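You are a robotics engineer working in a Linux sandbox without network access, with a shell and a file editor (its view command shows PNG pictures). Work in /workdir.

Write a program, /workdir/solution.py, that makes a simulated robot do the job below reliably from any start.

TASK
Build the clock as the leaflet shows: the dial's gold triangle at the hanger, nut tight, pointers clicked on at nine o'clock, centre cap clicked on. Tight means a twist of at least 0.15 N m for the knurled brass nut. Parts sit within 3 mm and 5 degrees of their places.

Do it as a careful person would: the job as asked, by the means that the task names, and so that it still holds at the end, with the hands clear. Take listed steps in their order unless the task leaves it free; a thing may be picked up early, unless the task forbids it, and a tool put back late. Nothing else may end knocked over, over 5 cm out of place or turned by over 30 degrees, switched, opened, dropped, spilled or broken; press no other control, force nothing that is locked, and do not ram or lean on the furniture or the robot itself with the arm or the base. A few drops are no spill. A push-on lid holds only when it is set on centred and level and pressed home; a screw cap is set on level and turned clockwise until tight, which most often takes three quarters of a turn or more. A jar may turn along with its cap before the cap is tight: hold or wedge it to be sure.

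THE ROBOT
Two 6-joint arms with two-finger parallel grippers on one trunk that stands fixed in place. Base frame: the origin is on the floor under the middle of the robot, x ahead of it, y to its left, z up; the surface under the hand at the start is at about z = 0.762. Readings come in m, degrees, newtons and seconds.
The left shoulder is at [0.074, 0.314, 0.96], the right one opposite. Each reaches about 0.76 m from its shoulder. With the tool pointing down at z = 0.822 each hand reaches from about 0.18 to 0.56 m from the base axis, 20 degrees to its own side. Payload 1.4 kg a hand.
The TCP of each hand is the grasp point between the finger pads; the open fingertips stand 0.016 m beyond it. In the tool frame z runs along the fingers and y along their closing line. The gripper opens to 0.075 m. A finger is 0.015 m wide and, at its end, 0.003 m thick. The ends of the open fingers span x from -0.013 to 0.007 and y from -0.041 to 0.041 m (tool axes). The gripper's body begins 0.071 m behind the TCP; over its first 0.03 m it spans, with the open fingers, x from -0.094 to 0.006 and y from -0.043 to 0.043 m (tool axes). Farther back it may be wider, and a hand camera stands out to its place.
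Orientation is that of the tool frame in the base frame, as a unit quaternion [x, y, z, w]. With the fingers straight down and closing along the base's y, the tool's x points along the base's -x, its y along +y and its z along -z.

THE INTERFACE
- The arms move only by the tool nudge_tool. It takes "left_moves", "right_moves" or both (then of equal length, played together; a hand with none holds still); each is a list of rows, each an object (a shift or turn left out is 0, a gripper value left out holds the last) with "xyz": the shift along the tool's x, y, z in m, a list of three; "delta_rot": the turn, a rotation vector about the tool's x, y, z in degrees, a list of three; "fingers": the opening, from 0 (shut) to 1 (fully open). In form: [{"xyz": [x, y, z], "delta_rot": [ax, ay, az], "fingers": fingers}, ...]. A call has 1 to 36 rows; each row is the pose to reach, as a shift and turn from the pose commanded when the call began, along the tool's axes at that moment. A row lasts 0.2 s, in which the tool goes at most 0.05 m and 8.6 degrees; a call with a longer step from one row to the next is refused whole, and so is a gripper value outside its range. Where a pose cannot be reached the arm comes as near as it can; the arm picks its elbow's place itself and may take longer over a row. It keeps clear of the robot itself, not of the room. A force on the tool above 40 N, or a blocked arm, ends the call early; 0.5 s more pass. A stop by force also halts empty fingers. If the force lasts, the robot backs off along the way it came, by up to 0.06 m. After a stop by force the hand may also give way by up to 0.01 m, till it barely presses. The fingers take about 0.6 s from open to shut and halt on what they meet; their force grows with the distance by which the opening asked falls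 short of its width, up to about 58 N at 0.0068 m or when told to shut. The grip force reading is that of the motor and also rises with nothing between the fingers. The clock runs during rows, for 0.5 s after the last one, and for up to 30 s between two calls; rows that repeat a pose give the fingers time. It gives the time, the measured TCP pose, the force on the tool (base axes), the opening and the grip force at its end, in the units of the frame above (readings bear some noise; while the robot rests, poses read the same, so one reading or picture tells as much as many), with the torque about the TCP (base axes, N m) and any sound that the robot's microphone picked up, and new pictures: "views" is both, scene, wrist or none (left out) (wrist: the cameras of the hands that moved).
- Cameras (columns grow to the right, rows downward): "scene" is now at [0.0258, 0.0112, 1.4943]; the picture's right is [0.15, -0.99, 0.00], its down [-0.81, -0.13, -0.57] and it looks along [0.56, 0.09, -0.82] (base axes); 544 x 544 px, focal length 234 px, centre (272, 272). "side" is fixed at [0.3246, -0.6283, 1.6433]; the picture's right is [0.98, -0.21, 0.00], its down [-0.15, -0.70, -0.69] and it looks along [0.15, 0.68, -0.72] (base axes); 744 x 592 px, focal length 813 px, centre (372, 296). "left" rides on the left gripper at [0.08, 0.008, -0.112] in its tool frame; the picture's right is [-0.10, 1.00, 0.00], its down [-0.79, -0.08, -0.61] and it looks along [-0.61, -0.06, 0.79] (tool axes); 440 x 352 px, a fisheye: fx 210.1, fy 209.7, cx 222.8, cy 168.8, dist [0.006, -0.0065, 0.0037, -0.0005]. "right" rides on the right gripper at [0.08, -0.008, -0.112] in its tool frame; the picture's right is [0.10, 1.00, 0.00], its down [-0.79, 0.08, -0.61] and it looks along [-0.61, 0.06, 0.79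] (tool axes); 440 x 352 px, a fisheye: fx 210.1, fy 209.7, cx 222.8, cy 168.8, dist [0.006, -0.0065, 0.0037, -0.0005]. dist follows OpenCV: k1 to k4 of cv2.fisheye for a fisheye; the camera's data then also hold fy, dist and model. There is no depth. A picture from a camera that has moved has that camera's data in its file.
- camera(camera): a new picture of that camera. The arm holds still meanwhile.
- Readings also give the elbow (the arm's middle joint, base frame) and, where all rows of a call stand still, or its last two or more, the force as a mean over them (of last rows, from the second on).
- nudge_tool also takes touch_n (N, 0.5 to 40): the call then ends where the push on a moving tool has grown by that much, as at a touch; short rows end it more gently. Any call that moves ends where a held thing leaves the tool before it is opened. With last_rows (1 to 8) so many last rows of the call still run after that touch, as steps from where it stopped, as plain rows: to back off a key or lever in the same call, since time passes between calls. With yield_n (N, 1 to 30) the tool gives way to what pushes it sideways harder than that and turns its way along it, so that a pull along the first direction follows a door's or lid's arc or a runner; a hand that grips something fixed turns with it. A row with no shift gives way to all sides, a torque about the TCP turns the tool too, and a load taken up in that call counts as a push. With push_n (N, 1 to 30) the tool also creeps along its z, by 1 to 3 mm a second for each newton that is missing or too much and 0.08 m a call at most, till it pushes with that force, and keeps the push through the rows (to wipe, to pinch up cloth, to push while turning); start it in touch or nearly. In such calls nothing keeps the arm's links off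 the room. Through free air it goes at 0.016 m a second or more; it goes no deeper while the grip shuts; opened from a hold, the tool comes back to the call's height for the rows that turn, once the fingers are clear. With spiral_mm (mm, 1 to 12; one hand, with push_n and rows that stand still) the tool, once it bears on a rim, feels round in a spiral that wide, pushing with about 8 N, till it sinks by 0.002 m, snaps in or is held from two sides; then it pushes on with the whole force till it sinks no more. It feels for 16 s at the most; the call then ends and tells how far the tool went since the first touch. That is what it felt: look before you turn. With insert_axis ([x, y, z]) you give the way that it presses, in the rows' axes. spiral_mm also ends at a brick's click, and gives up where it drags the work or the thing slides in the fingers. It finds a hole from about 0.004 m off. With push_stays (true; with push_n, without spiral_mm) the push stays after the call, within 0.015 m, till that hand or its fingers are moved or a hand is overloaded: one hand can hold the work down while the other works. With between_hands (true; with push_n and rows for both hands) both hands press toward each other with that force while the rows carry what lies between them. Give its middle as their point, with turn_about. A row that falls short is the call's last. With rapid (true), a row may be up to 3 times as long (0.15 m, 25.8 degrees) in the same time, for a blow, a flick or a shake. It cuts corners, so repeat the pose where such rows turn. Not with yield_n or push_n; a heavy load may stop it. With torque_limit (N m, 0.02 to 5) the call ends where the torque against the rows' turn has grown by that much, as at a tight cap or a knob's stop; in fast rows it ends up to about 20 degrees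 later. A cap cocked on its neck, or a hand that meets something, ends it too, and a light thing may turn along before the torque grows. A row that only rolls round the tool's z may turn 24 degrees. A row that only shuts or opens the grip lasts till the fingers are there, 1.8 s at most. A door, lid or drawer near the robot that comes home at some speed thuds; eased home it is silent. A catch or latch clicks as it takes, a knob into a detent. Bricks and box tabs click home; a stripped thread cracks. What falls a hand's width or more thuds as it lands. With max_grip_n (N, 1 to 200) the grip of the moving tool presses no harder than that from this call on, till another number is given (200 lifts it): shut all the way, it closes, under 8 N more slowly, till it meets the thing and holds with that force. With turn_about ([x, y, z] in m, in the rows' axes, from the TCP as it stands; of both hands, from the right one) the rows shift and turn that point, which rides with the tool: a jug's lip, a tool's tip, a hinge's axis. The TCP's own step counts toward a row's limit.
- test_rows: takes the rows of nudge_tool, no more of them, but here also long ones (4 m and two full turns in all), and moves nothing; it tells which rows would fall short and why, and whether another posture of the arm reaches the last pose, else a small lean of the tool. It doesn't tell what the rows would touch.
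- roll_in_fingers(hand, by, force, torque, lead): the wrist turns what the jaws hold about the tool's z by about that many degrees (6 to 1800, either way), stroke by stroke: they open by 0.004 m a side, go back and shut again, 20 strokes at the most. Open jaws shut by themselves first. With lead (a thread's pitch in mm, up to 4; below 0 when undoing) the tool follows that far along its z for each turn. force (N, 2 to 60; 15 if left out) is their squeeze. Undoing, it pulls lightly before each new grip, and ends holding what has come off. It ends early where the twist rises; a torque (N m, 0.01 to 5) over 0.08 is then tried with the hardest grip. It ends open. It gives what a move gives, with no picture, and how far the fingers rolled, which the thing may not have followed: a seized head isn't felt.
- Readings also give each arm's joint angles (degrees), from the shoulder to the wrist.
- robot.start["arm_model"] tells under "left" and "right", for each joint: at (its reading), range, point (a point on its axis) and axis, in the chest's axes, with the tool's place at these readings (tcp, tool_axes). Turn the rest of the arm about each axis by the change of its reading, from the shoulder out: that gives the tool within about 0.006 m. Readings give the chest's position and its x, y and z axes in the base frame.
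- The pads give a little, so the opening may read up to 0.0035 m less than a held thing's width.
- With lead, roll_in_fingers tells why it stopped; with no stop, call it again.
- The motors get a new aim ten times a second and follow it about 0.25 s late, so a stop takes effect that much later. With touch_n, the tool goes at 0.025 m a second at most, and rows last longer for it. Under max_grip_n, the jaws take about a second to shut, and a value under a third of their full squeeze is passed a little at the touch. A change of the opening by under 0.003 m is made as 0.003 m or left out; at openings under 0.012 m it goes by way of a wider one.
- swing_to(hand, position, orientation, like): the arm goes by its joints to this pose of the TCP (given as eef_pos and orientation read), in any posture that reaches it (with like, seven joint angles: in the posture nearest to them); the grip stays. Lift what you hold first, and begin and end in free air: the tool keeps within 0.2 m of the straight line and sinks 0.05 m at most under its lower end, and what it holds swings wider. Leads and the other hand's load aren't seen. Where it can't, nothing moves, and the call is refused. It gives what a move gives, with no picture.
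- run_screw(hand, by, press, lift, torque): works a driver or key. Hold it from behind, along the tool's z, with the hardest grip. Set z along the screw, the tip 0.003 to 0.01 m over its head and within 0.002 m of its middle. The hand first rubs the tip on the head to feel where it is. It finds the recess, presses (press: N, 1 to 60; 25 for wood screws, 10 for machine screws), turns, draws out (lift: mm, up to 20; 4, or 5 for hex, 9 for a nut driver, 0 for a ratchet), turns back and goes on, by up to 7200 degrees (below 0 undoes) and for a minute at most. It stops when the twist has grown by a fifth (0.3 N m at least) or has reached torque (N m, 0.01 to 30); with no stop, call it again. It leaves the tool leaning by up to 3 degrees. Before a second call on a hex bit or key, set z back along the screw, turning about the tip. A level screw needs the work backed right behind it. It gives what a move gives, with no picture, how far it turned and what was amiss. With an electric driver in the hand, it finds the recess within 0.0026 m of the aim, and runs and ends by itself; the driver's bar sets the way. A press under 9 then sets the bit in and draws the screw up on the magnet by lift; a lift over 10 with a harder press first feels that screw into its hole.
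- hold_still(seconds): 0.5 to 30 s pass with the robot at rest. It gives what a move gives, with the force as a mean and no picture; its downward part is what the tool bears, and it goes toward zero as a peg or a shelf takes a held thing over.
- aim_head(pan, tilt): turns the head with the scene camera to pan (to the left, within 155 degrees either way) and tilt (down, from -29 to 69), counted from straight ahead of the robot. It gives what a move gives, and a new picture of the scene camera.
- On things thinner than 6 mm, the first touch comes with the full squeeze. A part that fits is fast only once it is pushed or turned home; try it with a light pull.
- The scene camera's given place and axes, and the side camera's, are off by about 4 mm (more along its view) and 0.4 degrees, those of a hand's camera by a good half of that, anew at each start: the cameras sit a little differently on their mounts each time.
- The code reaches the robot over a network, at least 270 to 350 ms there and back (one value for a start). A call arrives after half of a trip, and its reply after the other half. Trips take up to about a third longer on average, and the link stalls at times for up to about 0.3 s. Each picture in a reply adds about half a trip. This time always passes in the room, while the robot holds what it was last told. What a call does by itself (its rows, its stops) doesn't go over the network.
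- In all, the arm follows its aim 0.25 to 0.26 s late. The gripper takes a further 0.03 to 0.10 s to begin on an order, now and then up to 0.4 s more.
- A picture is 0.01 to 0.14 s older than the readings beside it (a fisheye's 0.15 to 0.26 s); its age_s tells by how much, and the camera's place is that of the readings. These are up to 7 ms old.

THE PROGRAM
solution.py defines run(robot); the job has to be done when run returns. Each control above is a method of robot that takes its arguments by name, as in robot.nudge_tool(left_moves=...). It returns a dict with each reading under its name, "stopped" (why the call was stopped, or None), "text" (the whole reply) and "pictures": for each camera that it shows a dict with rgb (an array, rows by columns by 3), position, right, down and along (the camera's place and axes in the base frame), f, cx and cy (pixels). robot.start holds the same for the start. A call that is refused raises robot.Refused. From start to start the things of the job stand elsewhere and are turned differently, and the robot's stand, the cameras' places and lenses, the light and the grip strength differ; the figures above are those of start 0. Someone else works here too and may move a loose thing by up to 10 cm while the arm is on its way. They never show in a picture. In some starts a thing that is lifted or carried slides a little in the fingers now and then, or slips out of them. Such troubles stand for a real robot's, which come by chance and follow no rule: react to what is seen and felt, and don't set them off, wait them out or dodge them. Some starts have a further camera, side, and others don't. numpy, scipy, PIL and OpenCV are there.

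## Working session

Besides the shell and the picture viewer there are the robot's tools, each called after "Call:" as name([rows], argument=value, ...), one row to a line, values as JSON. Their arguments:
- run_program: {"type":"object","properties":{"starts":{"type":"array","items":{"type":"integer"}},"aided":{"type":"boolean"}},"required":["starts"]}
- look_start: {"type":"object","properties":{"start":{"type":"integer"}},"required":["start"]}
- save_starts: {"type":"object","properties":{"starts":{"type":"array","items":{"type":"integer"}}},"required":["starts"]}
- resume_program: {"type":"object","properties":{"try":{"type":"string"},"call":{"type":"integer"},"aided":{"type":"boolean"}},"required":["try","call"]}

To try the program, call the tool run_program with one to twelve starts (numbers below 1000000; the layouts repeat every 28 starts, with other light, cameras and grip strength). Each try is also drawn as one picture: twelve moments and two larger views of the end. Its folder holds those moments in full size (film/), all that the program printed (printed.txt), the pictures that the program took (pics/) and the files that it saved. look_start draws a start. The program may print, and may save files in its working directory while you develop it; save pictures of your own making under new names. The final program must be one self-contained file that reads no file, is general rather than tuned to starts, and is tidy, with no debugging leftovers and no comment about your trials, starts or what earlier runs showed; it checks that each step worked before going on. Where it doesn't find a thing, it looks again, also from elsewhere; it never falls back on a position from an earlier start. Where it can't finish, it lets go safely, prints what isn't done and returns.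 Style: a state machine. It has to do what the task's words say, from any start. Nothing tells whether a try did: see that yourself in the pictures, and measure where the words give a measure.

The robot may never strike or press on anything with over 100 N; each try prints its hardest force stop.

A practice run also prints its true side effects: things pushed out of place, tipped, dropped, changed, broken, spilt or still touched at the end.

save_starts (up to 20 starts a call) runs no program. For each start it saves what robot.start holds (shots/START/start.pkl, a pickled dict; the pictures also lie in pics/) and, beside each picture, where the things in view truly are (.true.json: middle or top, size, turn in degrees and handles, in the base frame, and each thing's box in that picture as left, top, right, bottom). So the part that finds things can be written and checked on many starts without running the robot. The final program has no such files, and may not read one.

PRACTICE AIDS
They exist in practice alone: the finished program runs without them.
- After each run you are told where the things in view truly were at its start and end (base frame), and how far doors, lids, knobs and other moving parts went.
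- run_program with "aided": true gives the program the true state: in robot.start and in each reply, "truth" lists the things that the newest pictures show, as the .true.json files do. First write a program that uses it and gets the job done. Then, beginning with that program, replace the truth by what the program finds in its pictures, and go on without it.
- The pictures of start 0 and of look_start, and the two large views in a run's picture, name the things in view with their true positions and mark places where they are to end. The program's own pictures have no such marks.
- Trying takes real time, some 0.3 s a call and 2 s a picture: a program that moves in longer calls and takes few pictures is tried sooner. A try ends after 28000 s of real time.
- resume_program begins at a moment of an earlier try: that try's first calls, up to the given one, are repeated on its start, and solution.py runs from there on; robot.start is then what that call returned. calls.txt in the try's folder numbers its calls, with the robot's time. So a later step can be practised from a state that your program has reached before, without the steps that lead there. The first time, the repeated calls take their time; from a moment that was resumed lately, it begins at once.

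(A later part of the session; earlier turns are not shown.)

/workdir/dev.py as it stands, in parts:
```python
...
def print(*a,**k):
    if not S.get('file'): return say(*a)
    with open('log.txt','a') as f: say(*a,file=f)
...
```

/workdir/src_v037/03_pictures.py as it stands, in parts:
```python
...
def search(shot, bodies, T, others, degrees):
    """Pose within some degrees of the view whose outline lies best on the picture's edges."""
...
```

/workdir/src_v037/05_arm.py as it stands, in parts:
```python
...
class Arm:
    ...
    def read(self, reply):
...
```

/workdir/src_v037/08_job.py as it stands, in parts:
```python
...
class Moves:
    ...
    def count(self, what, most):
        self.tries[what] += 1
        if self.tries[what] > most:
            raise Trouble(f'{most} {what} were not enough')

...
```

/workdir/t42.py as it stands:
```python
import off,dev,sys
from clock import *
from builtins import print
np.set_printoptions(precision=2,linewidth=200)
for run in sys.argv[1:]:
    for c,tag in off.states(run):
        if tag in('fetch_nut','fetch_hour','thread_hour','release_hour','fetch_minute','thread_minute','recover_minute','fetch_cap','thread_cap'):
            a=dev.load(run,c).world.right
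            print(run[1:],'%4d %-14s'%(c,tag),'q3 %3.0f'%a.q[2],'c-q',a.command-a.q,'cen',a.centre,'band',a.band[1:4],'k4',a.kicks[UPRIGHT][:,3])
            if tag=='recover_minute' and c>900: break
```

Call:
run_program(starts=[103], aided=true)

```text
start 103: the program ran to its end; ended at 243 s after 101 calls; force stops 0; side effects: none; picture: runs/039_start103/film.png
truly, at the start (base frame, m): black rubber spacer middle [0.575, 0.298, 0.759], turned -89.0 degrees; poured clock dial middle [0.534, 0.428, 0.797], turned -19.0 degrees; brass washer middle [0.48, 0.297, 0.758], turned -89.0 degrees; knurled brass nut middle [0.569, -0.079, 0.761], turned -78.0 degrees; short hour pointer middle [0.595, -0.199, 0.76], turned -78.0 degrees; long minute pointer middle [0.505, -0.2, 0.76], turned -78.0 degrees; brass centre cap middle [0.476, -0.099, 0.762], turned -78.0 degrees; clean stir stick middle [0.577, -0.443, 0.839], turned -69.0 degrees; clean stir stick middle [0.604, -0.411, 0.839], turned 171.0 degrees; hands board middle [0.536, -0.163, 0.751], turned -78.0 degrees; stick pot middle [0.6, -0.435, 0.804], turned 0.0 degrees; clean stir stick middle [0.619, -0.451, 0.839], turned 48.0 degrees; gold bottle lid middle [0.293, -0.551, 0.778], turned to 0.0 degrees (shut 0.0, open 150.0); gold bottle cap middle [0.293, -0.561, 0.778], turned 2.0 degrees; gold paint bottle middle [0.295, -0.605, 0.778], turned 2.0 degrees; pouring medium bottle middle [0.75, -0.435, 0.852], turned 0.0 degrees
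truly, at the end (base frame, m): black rubber spacer middle [0.575, 0.298, 0.759], turned -89.0 degrees; poured clock dial middle [0.534, 0.428, 0.797], turned -19.0 degrees; brass washer middle [0.48, 0.297, 0.758], turned -89.0 degrees; knurled brass nut middle [0.569, -0.079, 0.761], turned -78.0 degrees; short hour pointer middle [0.595, -0.199, 0.76], turned -78.0 degrees; long minute pointer middle [0.505, -0.2, 0.76], turned -78.0 degrees; brass centre cap middle [0.476, -0.099, 0.762], turned -78.0 degrees; hands board middle [0.536, -0.163, 0.751], turned -78.0 degrees; clean stir stick middle [0.604, -0.411, 0.839], turned 171.0 degrees; clean stir stick middle [0.577, -0.443, 0.839], turned -69.0 degrees; stick pot middle [0.6, -0.435, 0.804], turned 0.0 degrees; clean stir stick middle [0.619, -0.451, 0.839], turned 48.0 degrees; pump collar middle [0.75, -0.435, 0.938], turned 0.0 degrees; medium pump middle [0.75, -0.452, 0.977], slid to -0.0 (shut 0.0, open 0.018); clock movement middle [0.565, 0.11, 0.831], turned -90.0 degrees; pouring medium bottle middle [0.75, -0.435, 0.852], turned 0.0 degrees
truly, parts that move: gold bottle lid turns from 0 (shut) to 150 (open) degrees: 0 at the start, 0 to 0 on the way, 0 at the end; medium pump slides from 0 (shut) to 18 (open) mm: -0 at the start, -0 to -0 on the way, -0 at the end
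B0 cen [ 0.05 -0.25 -0.19 -0.21 -0.01  0.  ] band [0.53 1.39 1.05 1.41 1.01 1.  ]
S0 cen [-0.06 -0.24 -0.58 -0.26 -0.1  -0.05] band [0.44 1.99 0.79 1.34 0.9  1.05]
S pulsed cen [ 0.08 -0.3  -0.27 -0.09 -0.03 -0.  ] band [0.45 2.04 0.88 1.39 0.85 1.  ]
B pulsed cen [ 0.05 -0.16 -0.3   0.05  0.17  0.1 ] band [0.52 1.26 1.49 1.14 0.95 0.9 ]
B synced cen [ 0.08 -0.32 -0.06 -0.13  0.08  0.1 ] band [0.45 1.45 1.09 1.54 0.85 1.  ]
trouble stopped in row 3 (right hand): the arm was blocked (hand on something outside); the commanded pose is now the measured one
z 0.7635325736982017 strain [0. 0. 0. 0. 0. 0.]
B pressed cen [-0.31 -0.69  0.81 -1.42 -0.77  0.2 ] band [0.66 1.62 0.94 1.51 0.94 0.7 ]
B synced cen [ 0.05 -0.27 -0.18 -0.13  0.06  0.04] band [0.53 1.39 1.25 1.3  0.95 1.05]
B glided cen [ 0.   -0.37 -0.   -0.08  0.07 -0.01] band [0.45 1.34 1.24 1.25 0.85 0.9 ]
B synced cen [ 0.01 -0.36  0.01 -0.18  0.06  0.25] band [0.34 1.44 1.12 1.52 0.85 0.75]
```

```bash
cd /workdir; for d in runs/037_start1*; do echo $d $(grep -c STOP $d/log.txt) $(awk '/^== press_/{t=$2} /STOP/{print t} /^== release/{t="-"}' $d/log.txt); done; awk '/^== press_hour/{f=1} /^== inspect_hour/{f=0} f' runs/037_start103/log.txt runs/037_start109/log.txt runs/036_start4/log.txt| cut -c1-150
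```

```text
runs/037_start100 3 press_hour press_hour press_hour
runs/037_start101 0
runs/037_start102 0
runs/037_start103 2 press_hour press_hour
runs/037_start104 1 -
runs/037_start105 2 press_minute press_minute
runs/037_start106 0
runs/037_start107 0
runs/037_start108 0
runs/037_start109 2 press_hour press_hour
runs/037_start110 2 press_cap press_cap
runs/037_start111 0
== press_hour call 780 pics 284 t 1256.5 real 2566
      press 781 F [-3.  -2.2  3.4] strain [-0.   2.3  1.4  2.8  0.2 -0. ] open 14.8
      press 782 F [-3.1 -2.3  8.1] strain [-0.1  4.1  2.9  4.9  0.4 -0. ] open 14.8
      press 783 F [-2.3 -1.6 12.1] strain [-0.1  5.3  4.4  6.3  0.5 -0.1] open 14.8
      press 784 F [-0.7 -0.6 19.1] strain [-0.1  6.5  5.1  7.6  0.6 -0.1] open 14.8
   STOP 785 stopped in row 3 (right hand): the arm was blocked; the commanded pose is now the measured one
   + 785 stopped in row 3 (right hand) the arm was blocked; the commanded pose is now the measured one
      press 785 F [-1.5 -1.1  4.3] strain [0. 0. 0. 0. 0. 0.] open 14.8
   STOP 786 stopped in row 6 (right hand): the arm was blocked; the commanded pose is now the measured one
   HEARD 786 snap
   + 786 stopped in row 6 (right hand) the arm was blocked; the commanded pose is now the measured one
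      press 786 F [-2.5 -1.1  3. ] strain [0. 0. 0. 0. 0. 0.] open 14.8
      press 787 F [-2.2 -1.9  1. ] strain [-0.1  0.4 -1.4  1.3  0.1  0. ] open 14.8
== release_hour call 787 pics 284 t 1269.8 real 2608
== press_hour call 730 pics 262 t 1115.3 real 2428
      press 731 F [-1.   0.2  3.8] strain [-0.   2.5  1.3  3.2  0.2  0. ] open 14.6
      press 732 F [0.3 0.2 9. ] strain [-0.1  4.5  2.4  6.1  0.4  0. ] open 14.6
   STOP 733 stopped in row 3 (right hand): the arm was blocked; the commanded pose is now the measured one
   + 733 stopped in row 3 (right hand) the arm was blocked; the commanded pose is now the measured one
      press 733 F [-1.  -0.8  3.3] strain [0. 0. 0. 0. 0. 0.] open 14.6
   STOP 734 stopped in row 6 (right hand): the arm was blocked; the commanded pose is now the measured one
   HEARD 734 snap
   + 734 stopped in row 6 (right hand) the arm was blocked; the commanded pose is now the measured one
      press 734 F [-1.4 -0.1  3.8] strain [0. 0. 0. 0. 0. 0.] open 14.6
      press 735 F [-2.2 -1.   0.5] strain [ 0.   0.2 -0.9  1.   0.  -0.1] open 14.6
== release_hour call 735 pics 262 t 1125.1 real 2461
== press_hour call 732 pics 264 t 1203.7 real 2548
      press 733 F [1.5 0.8 8.1] strain [ 0.   2.4  1.1  2.6  0.3 -0. ] open 14.8
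      press 734 F [ 0.3  0.4 10.2] strain [0.1 4.3 2.1 4.5 0.6 0. ] open 14.8
      press 735 F [ 0.5 -0.7 16.7] strain [ 0.1  6.   2.5  6.3  0.8 -0. ] open 14.4
      press 736 F [-0.8 -0.7 15.9] strain [ 0.   7.1  3.2  7.3  0.9 -0. ] open 14.4
   STOP 737 stopped in row 3 (right hand): the arm was blocked; the commanded pose is now the measured one
   + 737 stopped in row 3 (right hand) the arm was blocked; the commanded pose is now the measured one
      press 737 F [-1.3  0.3  4.5] strain [0. 0. 0. 0. 0. 0.] open 14.4
   STOP 738 stopped in row 6 (right hand): the arm was blocked; the commanded pose is now the measured one
   HEARD 738 snap
   + 738 stopped in row 6 (right hand) the arm was blocked; the commanded pose is now the measured one
      press 738 F [-0.9  0.1  4.2] strain [0. 0. 0. 0. 0. 0.] open 14.4
      press 739 F [-0.5 -1.4 -1.1] strain [-0.   0.6 -1.8  1.8 -0.1  0. ] open 14.4
== release_hour call 739 pics 264 t 1217.1 real 2590
```

```bash
cd /workdir; awk '/^== fetch_cap/{f=1} f' runs/037_start106/log.txt | grep -v -e pulse -e '      dial' | cut -c1-150 | head -75
```

```text
== fetch_cap call 1188 pics 464 t 1755.5 real 3614
   plan left [ 38.   32.  -48.3 -28.7]
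   plan right [37.9 32.  22.  36.1]
   plan left [ 38.   32.  -48.3 -28.7]
   sight 1191 l point 0.98 n182 jump [-3.  -0.8 -6.7  0.6 -0.5  0. ]
   plan left [ 38.   32.  -48.2 -28.7]
   sight 1193 l point 0.99 n257 jump [ 3.1 -0.7  0.1 -0.4  0.1 -0. ]
      shown 0.93
   sight 1195 l point 0.99 n240 jump [ 0.   0.2 -0.5  0.1 -0.   0. ]
      shown 0.93
   sight 1197 l point 0.99 n240 jump [ 0.   0.7 -0.6  0.1  0.1 -0. ]
      shown 0.97
   servo 10 err [-1.4 -1.5 -6.7] -> [ 0.7  0.1 -0.1] J3 59
   measure 1221 cap 0.72 n18 d [-0.  -0.  -0.4 -1.2 -0.1 -0. ] at [ -68.9 -185.6  -39.5] hd 13.7 sl 0.8 k 4
      T s centre cap [ 460. -124.  786.] yaw -76.0 tilt 1 [0.781, 0.792]
== thread_cap call 1221 pics 480 t 1797.6 real 3661
   sight 1224 l clock 0.78 n274 jump [-0.2 -0.5  5.6 -0.5  0.   0.5]
   measure 1224 cap 0.78 n18 d [-0.   0.  -0.  -0.8 -1.4 -0.1] at [-0.1  0.2 79.2] hd 33.8 sl 2.6 k 4
      T s centre cap [530.  60. 903.] yaw -56.0 tilt 0 [0.897, 0.908]
   sight 1226 l clock 0.74 n318 jump [ 0.6  0.3 -0.1  0.  -0.1 -0.1]
   sight 1228 l clock 0.77 n319 jump [ 0.3  0.8  0.1 -0.1 -0.   0.2]
   measure 1228 cap 0.94 n17 d [-0.1 -0.1  0.7 -1.6 -1.1 -0.3] at [ 0.9 -0.1 49.8] hd 33.1 sl 4.4 k 1
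      T s centre cap [531.  60. 873.] yaw -57.0 tilt 0 [0.867, 0.878]
   measure 1228 SHAFT 0.58 n10 d [-1.6 -2.5 -0.1  0.  -0.  -0. ] at [-1.4 -2.6 -0.1] hd -0.0 sl 0.0
   sight 1230 l clock 0.53 n317 jump [-1.3 -1.7 -0.1  0.1 -0.2 -0.3]
   sight 1232 l clock 0.54 n305 jump [-0.2 -0.2 -0.1 -0.2  0.2 -0.1]
   sight 1234 l clock 0.52 n315 jump [ 0.3  0.4 -0.1 -0.  -0.1  0.1]
   sight 1236 l clock 0.52 n311 jump [-0.1 -0.2  0.1  0.   0.1  0. ]
   sight 1238 l clock 0.56 n317 jump [ 0.5  0.8 -0.1 -0.   0.   0.1]
   sight 1240 l clock 0.58 n298 jump [ 1.   2.   0.1 -0.   0.   0.2]
   sight 1242 l clock 0.58 n296 jump [-0.2 -0.6 -0.1  0.  -0.  -0.1]
   sight 1244 l clock 0.55 n300 jump [ 0.3  0.2 -0.   0.   0.   0. ]
   sight 1246 l clock 0.54 n301 jump [-0.8 -1.3  0.  -0.   0.  -0.2]
   sight 1248 l clock 0.56 n303 jump [-0.3 -0.1 -0.   0.1  0.  -0. ]
   sight 1250 l clock 0.60 n292 jump [-0.4 -0.9 -0.2 -0.  -0.  -0.1]
   sight 1252 l clock 0.57 n297 jump [-0.8 -1.4  0.3 -0.1 -0.  -0.2]
   sight 1254 l clock 0.56 n300 jump [ 1.5  3.2 -0.   0.  -0.   0.4]
   sink aim [0. 0.] end [ 0.3 -0.1 42.3] touches 3
      T s centre cap [529.  59. 865.] yaw -57.0 tilt 1 [0.86, 0.871]
   sight 1256 l clock 0.54 n300 jump [-0.8 -2.2 -0.3  0.2 -0.  -0.2]
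   sight 1257 l clock 0.56 n300 jump [ 0.  0.  0. -0.  0. -0.]
   measure 1257 cap 0.92 n13 d [ 0.1  0.1  0.4  1.1 -0.4  0. ] at [ 0.4 -0.1 43.9] hd 32.8 sl 3.3 k 1
      T s centre cap [529.  59. 867.] yaw -57.0 tilt 1 [0.861, 0.872]
   sight 1259 l clock 0.56 n300 jump [-0.5 -0.5  0.1 -0.3  0.1 -0.1]
   sight 1261 l clock 0.57 n297 jump [ 0.6  1.4  0.   0.  -0.1  0.2]
   sight 1263 l clock 0.56 n299 jump [-0.  -0.1  0.  -0.   0.  -0. ]
   sight 1265 l clock 0.56 n303 jump [-0.1  0.2 -0.2  0.  -0.   0. ]
   sight 1267 l clock 0.58 n294 jump [-0.4 -1.3  0.5 -0.  -0.  -0.1]
   sight 1269 l clock 0.56 n295 jump [1.2 2.3 0.1 0.1 0.  0.3]
   sight 1271 l clock 0.59 n294 jump [-0.4 -0.9 -0.1 -0.  -0.  -0.1]
   sight 1273 l clock 0.57 n294 jump [ 0.4  1.1 -0.1 -0.   0.   0.1]
   sink aim [-1.  0.] end [-0.4  0.2 42.7] touches 3
      T s centre cap [528.  59. 865.] yaw -56.0 tilt 1 [0.86, 0.871]
   sight 1275 l clock 0.58 n295 jump [-1.  -2.1 -0.1  0.  -0.  -0.3]
   sight 1277 l clock 0.57 n297 jump [ 0.6  1.2 -0.2  0.2 -0.   0.2]
   sight 1279 l clock 0.55 n304 jump [ 0.2  0.7 -0.  -0.2  0.1  0. ]
   sight 1280 l clock 0.54 n307 jump [ 0.1  0.   0.1 -0.   0.  -0. ]
   measure 1280 cap 0.93 n14 d [ 0.1  0.1 -0.1  0.4  0.3 -0.1] at [-0.8  0.9 44.3] hd 32.6 sl 2.5 k 1
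      T s centre cap [528.  59. 867.] yaw -56.0 tilt 1 [0.862, 0.872]
   sight 1282 l clock 0.57 n302 jump [-1.  -2.1  0.1  0.2 -0.1 -0.2]
   sight 1284 l clock 0.54 n304 jump [ 0.5  1.2  0.  -0.1  0.   0.1]
   sight 1286 l clock 0.50 n303 jump [-1.1 -2.3 -0.1 -0.   0.1 -0.3]
   sight 1288 l clock 0.53 n305 jump [ 1.2  2.6 -0.   0.  -0.   0.3]
   sight 1290 l clock 0.53 n311 jump [ 0.7  1.4 -0.1 -0.2 -0.   0.1]
   sight 1292 l clock 0.53 n310 jump [-0.2 -0.5  0.  -0.   0.1 -0.1]
   sight 1294 l clock 0.55 n305 jump [ 0.2 -0.2  0.1  0.1 -0.  -0. ]
   sight 1296 l clock 0.54 n309 jump [-0.8 -0.8  0.1  0.  -0.  -0.2]
   sight 1298 l clock 0.55 n315 jump [ 1.   2.  -0.3 -0.  -0.   0.2]
   sight 1300 l clock 0.54 n316 jump [-0.1 -0.2  0.   0.1  0.  -0. ]
   sink aim [1.2 0.2] end [ 1.8  0.3 42.5] touches 3
      T s centre cap [530.  58. 865.] yaw -56.0 tilt 1 [0.86, 0.871]
   sight 1302 l clock 0.56 n313 jump [-1.1 -2.1 -0.1 -0.1  0.  -0.3]
   sight 1303 l clock 0.55 n314 jump [-0.  -0.   0.1 -0.  -0.  -0. ]
   measure 1303 cap 1.00 n15 d [-0.  -0.   0.  -0.3 -1.8 -0.2] at [ 2.2 -0.8 46.1] hd 32.4 sl 5.0 k 1
      T s centre cap [531.  58. 869.] yaw -56.0 tilt 0 [0.864, 0.874]
```

```bash
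cd /workdir; cat > t43.py <<'E'
import glob,re,numpy as np,collections
R=collections.defaultdict(list)
for f in sorted(glob.glob('runs/03[67]_*/log.txt')):
    for b in open(f).read().split('\n== '):
        tag=b.split()[0]
        for m in re.finditer(r'measure (\d+) SHAFT (\S+) n(\d+) d \[(.*?)\]',b):
            d=np.array(m[4].split(),float); R[tag].append((float(m[2]),int(m[3]),np.hypot(*d[:2]),f.split('/')[1][1:].replace('start',''),m[1]))
for t,r in R.items():
    a=np.array([x[:3] for x in r]); ok=a[:,0]>.5
    print('%-18s N%3d ok%3d share %.2f n %d-%d d50 %.2f d90 %.2f'%(t,len(r),ok.sum(),np.median(a[:,0]),a[:,1].min(),a[:,1].max(),*(np.percentile(a[ok,2],[50,90]) if ok.any() else (0,0))),[x[3]+'/%s %.2f n%d d%.1f'%(x[4],*x[:3]) for x in r if x[0]>.5 and x[2]>1.0][:4])
E
python3 t43.py; python3 - <<'E'
import re,glob
for f in sorted(glob.glob('/workdir/runs/037_*/log.txt')):
    out=[]
    for m in re.finditer(r'lowered (\w+).*? (\d+) \[(.*?)\] hd',open(f).read()): out.append('%s%s'%(m[1][:2],m[2]))
    t=open(f).read(); s=[]
    for b in t.split('\n== '):
        if b.startswith('thread_'): s.append(b[7:9]+str(b.count('sink aim')))
    print(f.split('/')[-2],*out,'|',*s)
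E
```

```text
turn_dial_dial     N 46 ok 45 share 0.67 n 39-45 d50 0.30 d90 0.45 []
thread_washer      N 22 ok 22 share 0.74 n 27-43 d50 0.10 d90 0.22 []
thread_nut         N 22 ok 21 share 0.71 n 14-37 d50 0.10 d90 0.22 []
run_down_nut_nut   N428 ok274 share 0.54 n 23-41 d50 0.10 d90 0.28 []
turn_dial_nut      N 22 ok 16 share 0.58 n 27-33 d50 0.30 d90 0.43 []
tighten_nut        N111 ok 93 share 0.58 n 29-40 d50 0.10 d90 0.22 []
check_nut_nut      N 50 ok 31 share 0.56 n 27-35 d50 0.10 d90 0.30 []
thread_hour        N 28 ok 28 share 0.69 n 18-34 d50 0.14 d90 0.38 []
thread_minute      N 19 ok 12 share 0.56 n 6-19 d50 0.14 d90 0.72 []
thread_cap         N 18 ok  6 share 0.50 n 6-11 d50 1.11 d90 2.51 ['36_16/987 0.75 n9 d2.1', '36_9/829 0.75 n10 d1.3', '37_106/1228 0.58 n10 d3.0']
undo_nut_nut       N 15 ok  5 share 0.45 n 30-37 d50 0.20 d90 0.56 []
037_start100 sp21 di16 wa22 nu17 ho20 mi13 ca10 | sp1 di1 wa1 nu1 ho1 mi1 ca1
037_start101 sp22 di15 wa19 nu24 ho30 mi14 ca11 | sp1 di1 wa1 nu1 ho1 mi1 ca1
037_start102 sp26 di17 wa19 nu17 ho43 mi18 ca10 | sp1 di1 wa1 nu1 ho3 mi1 ca1
037_start103 sp17 di22 wa20 nu31 ho34 | sp1 di1 wa1 nu2 ho2
037_start104 sp21 di24 wa20 nu32 ho27 mi59 ca198 | sp1 di1 wa1 nu2 ho1 mi0 mi6 ca9
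037_start105 sp20 di21 wa23 nu27 ho44 mi26 ca38 | sp1 di1 wa1 nu1 ho3 mi2 ca3
037_start106 sp27 di16 wa23 nu32 ho20 mi116 ca184 ca169 ca184 | sp1 di1 wa1 nu1 ho1 mi7 ca12 ca12 ca12
037_start107 sp20 di13 wa20 nu24 ho19 mi21 ca22 | sp1 di1 wa1 nu1 ho1 mi1 ca1
037_start108 sp26 di19 wa25 nu41 ho37 mi9 ca11 | sp1 di1 wa1 nu2 ho1 mi1 ca1
037_start109 sp22 di17 wa29 nu21 ho21 | sp1 di1 wa1 nu1 ho1
037_start110 sp26 di34 wa11 nu22 ho16 mi10 ca18 | sp1 di1 wa1 nu1 ho1 mi1 ca1
037_start111 sp21 di15 wa21 nu28 ho21 mi15 ca22 | sp1 di1 wa1 nu1 ho1 mi1 ca2
```

```bash
cd /workdir; for s in 104 106 105; do echo "--- $s"; awk '/^== thread_(minute|cap)/{f=1;print;next} /^== /{f=0} f' runs/037_start$s/log.txt | grep -e '^==' -e 'sink aim' -e SHAFT -e lowered -e 'measure .* cap' -e 'measure .* minute' | cut -c1-140 | sed 's/minute pointer/min/; s/ d \[[^]]*\]\( at .* k\)/\1/' | head -$((s==106?22:44)); done
```

```text
--- 104
== thread_minute call 995 pics 341 t 1603.1 real 3350
== thread_minute call 1027 pics 355 t 1657.2 real 3411
   measure 1030 min 1.00 n23 at [ 0.3 -1.  77.3] hd -1.6 sl 1.8 k 1
   measure 1034 min 1.00 n22 at [-0.3 -0.3 47.8] hd -0.0 sl 3.5 k 1
   measure 1034 SHAFT 0.61 n18 d [ 0.3 -0.7  0.   0.   0.   0. ] at [ 0.3 -0.7  0. ] hd 0.0 sl 0.0
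   sink aim [0. 0.] end [ 0.7 -0.1 43.8] touches 3
   measure 1063 min 1.00 n23 at [-0.9 -0.6 44.1] hd -1.2 sl 3.2 k 1
   sink aim [-1.2  0. ] end [-0.8  0.  43.3] touches 3
   measure 1074 min 1.00 n23 at [-0.5 -0.4 44.8] hd -1.7 sl 2.4 k 1
   sink aim [2. 0.] end [ 3.1  0.3 43.8] touches 3
   measure 1095 min 1.00 n23 at [ 1.6  1.3 44.6] hd -1.2 sl 2.2 k 1
   sink aim [-2.2  0. ] end [-1.6  0.2 42.4] touches 3
   measure 1110 min 0.96 n26 at [-2.4 -1.3 43.4] hd -2.5 sl 2.5 k 1
   sink aim [1.2 0.2] end [ 2.7  0.4 43.8] touches 3
   measure 1123 min 0.96 n27 at [ 2.3  1.9 45.9] hd -2.8 sl 5.1 k 1
   sink aim [-2.8  0. ] end [-2.5  0.2 32.2] touches 3
   lowered min 59 [-2.2 -1.2 32.2] hd -2.8 q [35.9 51.7 56.3 42.3 99.2 14.8] right open 13.8
== thread_cap call 1190 pics 433 t 1844.2 real 3790
   measure 1193 cap 0.90 n20 at [-0.2 -1.2 76.5] hd 13.9 sl 7.1 k 1
   measure 1197 cap 0.94 n17 at [-0.9 -0.5 48.3] hd 14.6 sl 7.1 k 1
   measure 1197 SHAFT 0.67 n9 d [ 0.6 -0.7  0.  -0.   0.   0. ] at [ 0.6 -0.7  0. ] hd 0.0 sl 0.0
   sink aim [0. 0.] end [-0.1  0.  42.8] touches 4
   measure 1228 cap 1.00 n16 at [-0.5  0.1 45. ] hd 14.6 sl 7.9 k 1
   sink aim [0.8 0. ] end [ 0.8  0.3 42.5] touches 3
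   measure 1283 cap 0.94 n18 at [-0.3 -0.1 47.8] hd 14.9 sl 7.8 k 1
   sink aim [-1.  0.] end [-0.6 -0.1 42.4] touches 3
   measure 1300 cap 0.87 n15 at [-0.1 -0.1 44.9] hd 14.9 sl 7.1 k 1
   sink aim [-1.6  0.2] end [-1.1  0.4 42.5] touches 3
   measure 1363 cap 1.00 n16 at [-0.7 -0.1 46.4] hd 15.0 sl 7.1 k 1
   sink aim [ 0.6 -0.6] end [ 0.7 -0.4 42.9] touches 3
   measure 1396 cap 0.94 n16 at [ 1.9  0.5 45.9] hd 14.9 sl 7.4 k 1
   sink aim [-1.8  0. ] end [-1.2  0.2 42.6] touches 3
   measure 1437 cap 1.00 n16 at [-3.2 -2.1 43.7] hd 14.9 sl 5.4 k 1
   sink aim [-2.  -0.2] end [-1.4  0.1 42.6] touches 3
   measure 1510 cap 0.89 n18 at [-2.3 -1.2 48.6] hd 14.8 sl 5.1 k 1
   sink aim [1.8 0.2] end [ 1.4  0.2 42.8] touches 3
   measure 1555 cap 0.87 n15 at [ 1.   1.1 44. ] hd 14.6 sl 5.5 k 1
   sink aim [0.  0.8] end [ 0.1  0.8 39.4] touches 3
   lowered cap 198 [-0.3  0.7 39.4] hd 14.7 q [34.4 54.  50.4 46.4 90.7  0.2] right open 11.5
--- 106
== thread_minute call 912 pics 331 t 1434.0 real 2899
   measure 915 min 1.00 n52 at [ 2.9 -3.3 81.5] hd -0.5 sl 0.7 k 1
   measure 919 min 0.78 n51 at [-1.3  0.  40.1] hd 0.6 sl 0.7 k 28
   measure 919 SHAFT 0.42 n6 d [ 0.1 -0.2  0.  -0.  -0.   0. ] at [ 0.1 -0.1  0. ] hd 0.0 sl 0.0
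   sink aim [0. 0.] end [ 0.4  0.2 42.9] touches 4
   measure 942 min 0.86 n50 at [-1.8 -1.8 44.1] hd 0.3 sl 1.9 k 1
   sink aim [-0.8  0. ] end [-1.2 -0.  40.2] touches 4
   measure 981 min 0.98 n46 at [ 2.   1.7 46.3] hd 2.7 sl 1.6 k 1
   sink aim [-0.4 -0.2] end [-0.3 -0.1 35.9] touches 3
   measure 1020 min 1.00 n37 at [ 2.3  1.6 42.6] hd 12.4 sl 0.8 k 28
   sink aim [-1.  -0.4] end [-0.8 -0.4 36.9] touches 3
   measure 1061 min 0.79 n24 at [-0.7 -0.5 36.5] hd 12.2 sl 2.5 k 28
   sink aim [-1.8 -0.2] end [-0.6 -0.1 40.8] touches 3
   measure 1096 min 0.91 n34 at [-3.  -2.8 42. ] hd 13.3 sl 2.0 k 1
   sink aim [-2.  -0.2] end [-1.7 -0.4 42.2] touches 3
   measure 1111 min 0.92 n36 at [-4.3 -4.2 44.1] hd 13.2 sl 2.4 k 1
   sink aim [2. 0.] end [ 0.4 -0.3 30.5] touches 1
   lowered min 116 [ 0.5  0.1 30.5] hd 13.3 q [38.4 56.3 47.  40.8 89.8  2.2] right open 13.8
== thread_cap call 1221 pics 480 t 1797.6 real 3661
   measure 1224 cap 0.78 n18 at [-0.1  0.2 79.2] hd 33.8 sl 2.6 k 4
   measure 1228 cap 0.94 n17 at [ 0.9 -0.1 49.8] hd 33.1 sl 4.4 k 1
   measure 1228 SHAFT 0.58 n10 d [-1.6 -2.5 -0.1  0.  -0.  -0. ] at [-1.4 -2.6 -0.1] hd -0.0 sl 0.0
--- 105
== thread_minute call 850 pics 314 t 1289.7 real 2793
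   measure 853 min 0.84 n50 at [ 0.5 -0.8 74.3] hd 3.5 sl 3.4 k 1
   measure 857 min 0.89 n45 at [ 1.5  1.7 51.3] hd 0.6 sl 4.5 k 1
   measure 857 SHAFT 0.42 n19 d [ 0.  -0.1 -0.   0.  -0.   0. ] at [ 0.  -0.1 -0. ] hd 0.0 sl 0.0
   sink aim [0. 0.] end [ 0.3  0.1 35.1] touches 3
   measure 890 min 1.00 n50 at [ 0.4  0.8 39. ] hd 1.0 sl 2.1 k 1
   sink aim [-0.8  0. ] end [-0.4  0.  31.1] touches 0
   lowered min 26 [-0.3 -0.2 31.1] hd 0.9 q [37.  57.8 47.8 42.2 91.3  4.1] right open 14.4
== thread_cap call 955 pics 360 t 1425.1 real 3016
   measure 958 cap 0.60 n20 at [-4.7 -4.1 76. ] hd 11.4 sl 6.0 k 4
   measure 962 cap 0.42 n19 at [-0.2 -2.5 49.8] hd 11.9 sl 7.2 k 4
   measure 962 SHAFT 0.50 n11 d [ 0.3  0.6  0.   0.   0.  -0. ] at [0.3 0.6 0. ] hd -0.0 sl 0.0
   sink aim [0. 0.] end [ 0.1 -0.2 42.2] touches 3
   measure 983 cap 0.94 n18 at [ 0.5  0.2 44.5] hd 11.9 sl 7.4 k 1
   sink aim [1. 0.] end [ 0.6 -0.1 42. ] touches 3
   measure 1014 cap 0.94 n17 at [ 0.6 -1.  45.5] hd 11.8 sl 8.0 k 1
   sink aim [-1.  0.] end [-0.2 -0.1 39.2] touches 3
   lowered cap 38 [-0.2 -0.  39.2] hd 11.9 q [27.4 33.5 88.8 17.8 88.3 -2.2] left open 11.8
```

```bash
cd /workdir; awk '/^== thread_minute/{f=1;print;next} /^== /{f=0} f' runs/037_start106/log.txt | grep -v '  dial' | cut -c1-150 | sed 's/minute pointer/min/; s/  */ /g' | head -70; python3 t42.py 037_start106 | cut -c1-200
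```

```text
== thread_minute call 912 pics 331 t 1434.0 real 2899
 sight 915 r clock 0.78 n228 jump [ 0.9 -1.7 1.1 0.5 0.5 -1.1]
 measure 915 min 1.00 n52 d [ 0. -0. -0. -0.5 0.1 0. ] at [ 2.9 -3.3 81.5] hd -0.5 sl 0.7 k 1
 T nute pointer [560. 56. 903.] yaw -90.0 tilt 0 [0.899, 0.906]
 sight 917 r clock 0.78 n269 jump [-0.5 -0.4 -1.2 -0.1 -0.2 0.1]
 sight 919 r clock 0.79 n263 jump [-0.8 0.1 -0.9 -0.1 0.2 -0.1]
 measure 919 min 0.78 n51 d [-0.1 0.1 0. 0.2 0.1 0.5] at [-1.3 0. 40.1] hd 0.6 sl 0.7 k 28
 T nute pointer [556. 60. 861.] yaw -89.0 tilt 1 [0.857, 0.865]
 measure 919 SHAFT 0.42 n6 d [ 0.1 -0.2 0. -0. -0. 0. ] at [ 0.1 -0.1 0. ] hd 0.0 sl 0.0
 pulse 921 want [ 0.9 -0.7] got [ 6.1 -3.8 9.1] at [ 5.1 -2.9 49.1] kick [ 96 378 116 92 257 208] 0.72
 pulse 923 want [-3. 2.5] got [-0.2 0.1 2.6] at [ 4.9 -2.9 51.8] kick [ 96 378 116 111 257 241] 0.78
 pulse 925 want [-3. 2.4] got [-2.3 0.5 -0.9] at [ 2.6 -2.4 50.8] kick [ 96 378 116 122 257 243] 0.74
 pulse 927 want [-2.2 2. ] got [-2. 1.6 -2.1] at [ 0.5 -0.7 48.7] kick [ 96 378 116 122 257 242] 0.77
 pulse 929 want [-0.5 0.6 -4. ] got [0.6 1. 0.3] at [ 1.2 0.2 49. ] kick [ 96 378 107 118 275 242] 0.79
 pulse 931 want [-1. -0.2 -4. ] got [-3.2 0.1 -3.8] at [-2. 0.3 45.2] kick [100 378 107 118 276 196] 0.79
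 pulse 933 want [ 1.7 -0.3] got [ 1.4 -0.1 2. ] at [-0.7 0.3 47.2] kick [105 378 113 118 276 196] 0.76
 pulse 935 want [ 0.6 -0.2 -3.7] got [ 1.8 -0.1 2.4] at [ 1.1 0.1 49.7] kick [109 378 104 118 295 196] 0.77
 pulse 937 want [-1. -0.1 -4. ] got [-0.7 0. -6.8] at [ 0.4 0.2 42.9] kick [109 378 104 118 282 207] 0.79
 sink aim [0. 0.] end [ 0.4 0.2 42.9] touches 4
 T nute pointer [558. 61. 864.] yaw -89.0 tilt 1 [0.859, 0.868]
 pulse 939 want [0. 0. 1.5] got [-3.4 0. -0.7] at [-3. 0.2 42.2] kick [122 381 192 92 257 148] 0.75
 pulse 941 want [0. 0. 1.5] got [ 0.5 -0.2 1.8] at [-2.5 0. 44.1] kick [122 379 192 92 257 157] 0.79
 measure 942 min 0.86 n50 d [ 0.2 -0.2 -0. -0.8 -2.1 -0.3] at [-1.8 -1.8 44.1] hd 0.3 sl 1.9 k 1
 T nute pointer [555. 59. 865.] yaw -89.0 tilt 1 [0.861, 0.869]
 pulse 944 want [1.4 0.2] got [ 1. -0.1 0.5] at [-1.5 -0.4 44.6] kick [122 379 195 96 257 157] 0.78
 pulse 946 want [ 0.6 0.3 -3.7] got [-0.3 0. -3.2] at [-1.8 -0.3 41.3] kick [122 379 209 101 257 157] 0.79
 pulse 948 want [0.8 0.3] got [2.4 0.5 0.1] at [ 0.6 0.1 41.4] kick [122 379 175 99 257 157] 0.79
 pulse 950 want [-1.2 -0.1] got [-0.9 0. -0.4] at [-0.3 0.2 41. ] kick [122 379 175 99 257 158] 0.81
 pulse 952 want [-0.4 -0.1] got [-0.4 -0. -0.1] at [-0.7 0.2 40.9] kick [122 379 175 99 257 156] 0.79
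 pulse 954 want [-0.1 -0.1 -1.5] got [ 4.8 -0.2 10.8] at [ 4.1 0. 51.6] kick [122 379 120 99 269 156] 0.74
 pulse 956 want [-3. -0.] got [-2.6 0.1 -4.1] at [ 1.5 0.1 47.5] kick [122 379 120 99 269 161] 0.72
 pulse 958 want [-2. -0.1] got [-1.1 -0. -0.1] at [ 0.4 0.1 47.4] kick [122 379 120 99 269 170] 0.77
 pulse 960 want [-1. -0.1] got [ 0.8 -0. 1.8] at [ 1.2 0.1 49.2] kick [122 379 120 99 269 190] 0.77
 pulse 962 want [-1.7 -0.1] got [-4.7 0.1 -7. ] at [-3.4 0.2 42.2] kick [122 379 120 99 269 146] 0.79
 pulse 964 want [ 2.2 -0.2 -3.7] got [ 2.2 -0.1 1.6] at [-1.2 0.1 43.9] kick [122 379 127 99 289 146] 0.78
 pulse 966 want [ 0.3 -0.1 -3.7] got [ 2.4 -0.1 1.9] at [ 1.2 -0. 45.8] kick [122 379 101 99 307 146] 0.74
 pulse 968 want [-1.7 0. ] got [-0.8 -0. -0.2] at [ 0.5 -0. 45.6] kick [122 379 101 99 307 158] 0.72
 pulse 970 want [-1.1 0. ] got [-0. -0.1 0. ] at [ 0.4 -0.1 45.6] kick [122 379 101 99 307 179] 0.75
 pulse 972 want [-1. 0.1] got [-0.4 -0. -0.1] at [ 0.1 -0.1 45.5] kick [122 379 101 99 307 188] 0.74
 pulse 974 want [-0.7 0.1 -3.7] got [ 6.9 -0.2 7. ] at [ 7. -0.4 52.5] kick [122 379 101 99 324 188] 0.75
 pulse 976 want [-3. 0.3] got [-4. 0.1 -5.6] at [ 3. -0.3 46.9] kick [122 379 101 104 324 170] 0.74
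 pulse 978 want [-3. 0.2] got [-4.2 0.2 -6.7] at [-1.2 -0. 40.2] kick [122 379 101 104 324 154] 0.79
 sink aim [-0.8 0. ] end [-1.2 -0. 40.2] touches 4
 T nute pointer [556. 60. 861.] yaw -88.0 tilt 2 [0.856, 0.866]
 pulse 980 want [0. 0. 1.5] got [ 3.7 -0.1 6.1] at [ 2.5 -0.1 46.3] kick [122 366 209 101 257 167] 0.76
 measure 981 min 0.98 n46 d [-0.1 0.2 -0. -0.2 2.1 2.4] at [ 2. 1.7 46.3] hd 2.7 sl 1.6 k 1
 T nute pointer [559. 63. 867.] yaw -87.0 tilt 1 [0.863, 0.872]
 pulse 983 want [-2.5 -0.2] got [-2.7 -1.9 -3.7] at [-0.1 -1.8 42.6] kick [109 366 209 101 257 163] 0.79
 pulse 985 want [-0.2 1.4] got [-0.8 0.6 -1.5] at [-1. -1.2 41.1] kick [109 366 209 105 257 155] 0.77
 pulse 987 want [0.5 0.9] got [ 3. -0.1 3.9] at [ 2. -1.4 45. ] kick [109 366 172 114 257 155] 0.76
 pulse 989 want [-2. 1.] got [0.7 0.2 1.9] at [ 2.7 -1.2 46.9] kick [109 366 172 123 257 191] 0.76
 pulse 991 want [-2.6 0.8] got [-4.1 1.1 -6.7] at [-1.3 -0.1 40.2] kick [109 366 172 119 257 172] 0.77
 pulse 993 want [ 0.8 -0.1 -1.5] got [ 1.4 -0.1 1.5] at [ 0.1 -0.1 41.7] kick [109 366 166 119 269 172] 0.79
 pulse 995 want [-0.4 -0.1 -3.7] got [ 0.8 0. -2.4] at [ 0.8 -0.1 39.3] kick [109 366 146 119 270 172] 0.75
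 pulse 997 want [-1.1 -0.1] got [-0.2 -0. 3.2] at [ 0.6 -0.1 42.4] kick [109 366 146 119 270 172] 0.77
 pulse 999 want [-0.9 -0.1 -3.7] got [ 3.1 -0. 4.8] at [ 3.7 -0.1 47.3] kick [109 366 146 119 287 181] 0.75
 pulse 1001 want [-3. -0.1] got [-1.4 0. -1.3] at [ 2.3 -0.1 46. ] kick [109 366 146 119 287 202] 0.76
 pulse 1003 want [-2.3 -0.1] got [-3.5 0.1 -3.9] at [-1.2 -0. 42.1] kick [109 366 146 119 287 179] 0.76
 pulse 1005 want [ 0.7 -0.2 -3.7] got [ 0.9 -0.1 -1. ] at [-0.3 -0.1 41.1] kick [109 366 145 119 294 179] 0.81
 pulse 1007 want [-0.1 -0.1 -1.5] got [ 0.2 -0. -5.2] at [-0.1 -0.1 35.8] kick [109 366 145 119 278 179] 0.75
 pulse 1009 want [-0.3 -0.1 -1.5] got [ 0.1 -0. -0.3] at [ 0. -0.1 35.5] kick [109 366 145 119 290 179] 0.75
 pulse 1011 want [-0.4 -0.1 -1.5] got [ 0.1 -0. 0. ] at [ 0.1 -0.1 35.5] kick [109 366 145 119 301 179] 0.79
 pulse 1013 want [-0.4 -0. ] got [-0.8 0. 2.1] at [-0.7 -0.1 37.6] kick [109 366 145 119 301 162] 0.77
 pulse 1015 want [ 0.2 -0.1 -1.5] got [ 0.4 0.1 -1.7] at [-0.3 -0.1 35.9] kick [109 366 139 119 299 162] 0.78
 sink aim [-0.4 -0.2] end [-0.3 -0.1 35.9] touches 3
 T nute pointer [556. 65. 857.] yaw -78.0 tilt 1 [0.853, 0.861]
 pulse 1017 want [0. 0. 1.5] got [ 0.3 0. -5.5] at [ 0. -0. 30.5] kick [109 380 145 119 278 189] 0.76
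 pulse 1019 want [0. 0. 1.5] got [ 2.7 -0.2 12.2] at [ 2.7 -0.2 42.6] kick [109 343 145 119 278 199] 0.73
 measure 1020 min 1.00 n37 d [-0. 0. -0.1 0.9 -0. 9.7] at [ 2.3 1.6 42.6] hd 12.4 sl 0.8 k 28
 T nute pointer [559. 68. 864.] yaw -78.0 tilt 0 [0.861, 0.868]
37_start106  284 fetch_nut      q3 103 c-q [ 0.09 -0.34  0.06  0.45 -0.64 -0.08] cen [ 0.09  0.09 -0.15 -0.17 -0.05  0.12] band [1.46 0.9  1.24] k4 [1.6 1.8]
37_start106  802 fetch_hour     q3 104 c-q [ 0.17  0.1  -0.41  0.42 -0.15  0.02] cen [ 0.07  0.04 -0.18 -0.37 -0.04  0.11] band [1.82 1.03 1.52] k4 [1.76 1.61]
37_start106  824 thread_hour    q3  76 c-q [ 0.38 -2.38 -1.71  1.65  0.9   0.5 ] cen [-0.11 -0.39 -0.04  0.02 -0.18 -0.1 ] band [1.75 1.41 1.44] k4 [1.64 1.74]
37_start106  879 release_hour   q3  54 c-q [ 0.09  0.54 -1.35  1.01  0.09  0.14] cen [-0.08 -0.7   0.11  0.09 -0.08 -0.06] band [2.04 1.05 1.42] k4 [2.31 2.1 ]
37_start106  886 fetch_minute   q3  72 c-q [ 0.   -0.04 -0.25  0.75  0.05 -0.15] cen [-0.02 -0.22 -0.36  0.41 -0.03 -0.03] band [2.55 1.79 1.94] k4 [2.31 2.1 ]
37_start106  912 thread_minute  q3 119 c-q [-0.4  -2.09 -1.39  1.72  0.19  0.36] cen [ 0.03 -0.46 -0.38  0.18  0.01 -0.05] band [1.66 1.32 1.56] k4 [1.92 2.08]
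37_start106 1159 fetch_minute   q3  71 c-q [ 0.14 -0.29 -0.49  0.6   0.09  0.16] cen [ 0.14 -0.34 -0.25  0.16  0.08  0.03] band [2.06 0.91 1.23] k4 [2.11 0.94]
37_start106 1188 fetch_cap      q3  99 c-q [-0.05 -0.87  0.11  0.95 -0.45 -0.28] cen [ 0.14 -0.14 -0.17  0.07  0.08  0.06] band [1.86 0.9  1.14] k4 [2.11 0.94]
37_start106 1221 thread_cap     q3 100 c-q [ 0.06 -0.58 -0.14  0.81 -0.35 -0.19] cen [ 0.14 -0.14 -0.17  0.07  0.08  0.06] band [1.86 0.9  1.14] k4 [2.11 0.94]
37_start106 1598 thread_cap     q3 100 c-q [ 0.13  0.23 -0.35  0.3  -0.03  0.21] cen [ 0.14 -0.14 -0.17  0.07  0.08  0.06] band [1.86 0.9  1.14] k4 [2.11 0.94]
37_start106 1944 thread_cap     q3 100 c-q [ 0.11  0.23 -0.34  0.2  -0.02  0.2 ] cen [ 0.14 -0.14 -0.17  0.07  0.08  0.06] band [1.86 0.9  1.14] k4 [2.11 0.94]
```

```bash
cd /workdir; cat > t44.py <<'E'
import glob,re,numpy as np
rows=[]
for f in sorted(glob.glob('runs/03[67]_*/log.txt')):
    for b in open(f).read().split('\n== '):
        tag=b.split()[0]
        if not tag.startswith('thread_') or 'dial' in tag: continue
        l=re.search(r'lowered .*? (\d+) \[.*q \[(.*?)\] (\w+)',b)
        if not l: continue
        q=np.array(l[2].split(),float); E=[]
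        for m in re.finditer(r'pulse \d+ want \[(.*?)\] got \[(.*?)\]',b):
            w=np.r_[np.array(m[1].split(),float),0][:3]; g=np.array(m[2].split(),float)
            E.append([max(0,g[i]-max(w[i],0))+max(0,min(w[i],0)-g[i]) for i in range(3)])
        E=np.array(E); rows.append((q[2],l[3][0],len(E),np.sqrt((E**2).mean(0)),(E[:,0]>1.5).mean(),f.split('/')[1][1:].replace('start',''),tag[7:9],q))
for side in 'lr':
  for lo,hi in((0,46),(46,49),(49,52),(52,55),(55,60),(60,70),(70,120)):
    r=[x for x in rows if lo<=x[0]<hi and x[1]==side]
    if r: print(side,lo,hi,'N',len(r),'pulses %.0f'%np.median([x[2] for x in r]),'rms',np.round(np.mean([x[3] for x in r],0),2),'big %.2f'%np.mean([x[4] for x in r]),[x[5]+x[6]+' %.1f'%x[3][0] for x in r if x[3][0]>1.2])
E
python3 t44.py; grep -h -A3 '^== fetch_minute' runs/037_start106/log.txt | grep plan | head -2
```

```text
l 46 49 N 2 pulses 20 rms [0.7  0.18 0.76] big 0.05 []
l 49 52 N 4 pulses 22 rms [0.6  0.2  0.52] big 0.02 []
l 52 55 N 1 pulses 20 rms [0.4  0.03 1.13] big 0.00 []
l 55 60 N 15 pulses 22 rms [0.53 0.16 0.87] big 0.03 []
l 60 70 N 16 pulses 24 rms [0.61 0.3  0.73] big 0.04 []
l 70 120 N 24 pulses 21 rms [0.48 0.27 0.79] big 0.02 []
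r 0 46 N 8 pulses 37 rms [0.9  0.28 1.43] big 0.08 ['37_108nu 1.9']
r 46 49 N 10 pulses 26 rms [0.67 0.26 1.24] big 0.06 ['37_106mi 1.6']
r 49 52 N 21 pulses 26 rms [0.59 0.24 1.21] big 0.04 []
r 52 55 N 19 pulses 22 rms [0.57 0.29 0.92] big 0.03 []
r 55 60 N 9 pulses 19 rms [0.62 0.21 0.83] big 0.04 []
r 60 70 N 3 pulses 13 rms [0.39 0.33 1.08] big 0.00 []
r 70 120 N 1 pulses 25 rms [0.43 0.3  0.98] big 0.00 []
   plan left [  0.   52.  -34.2 -47.8]
   plan right [33.7 32.  47.5 33.9]
```

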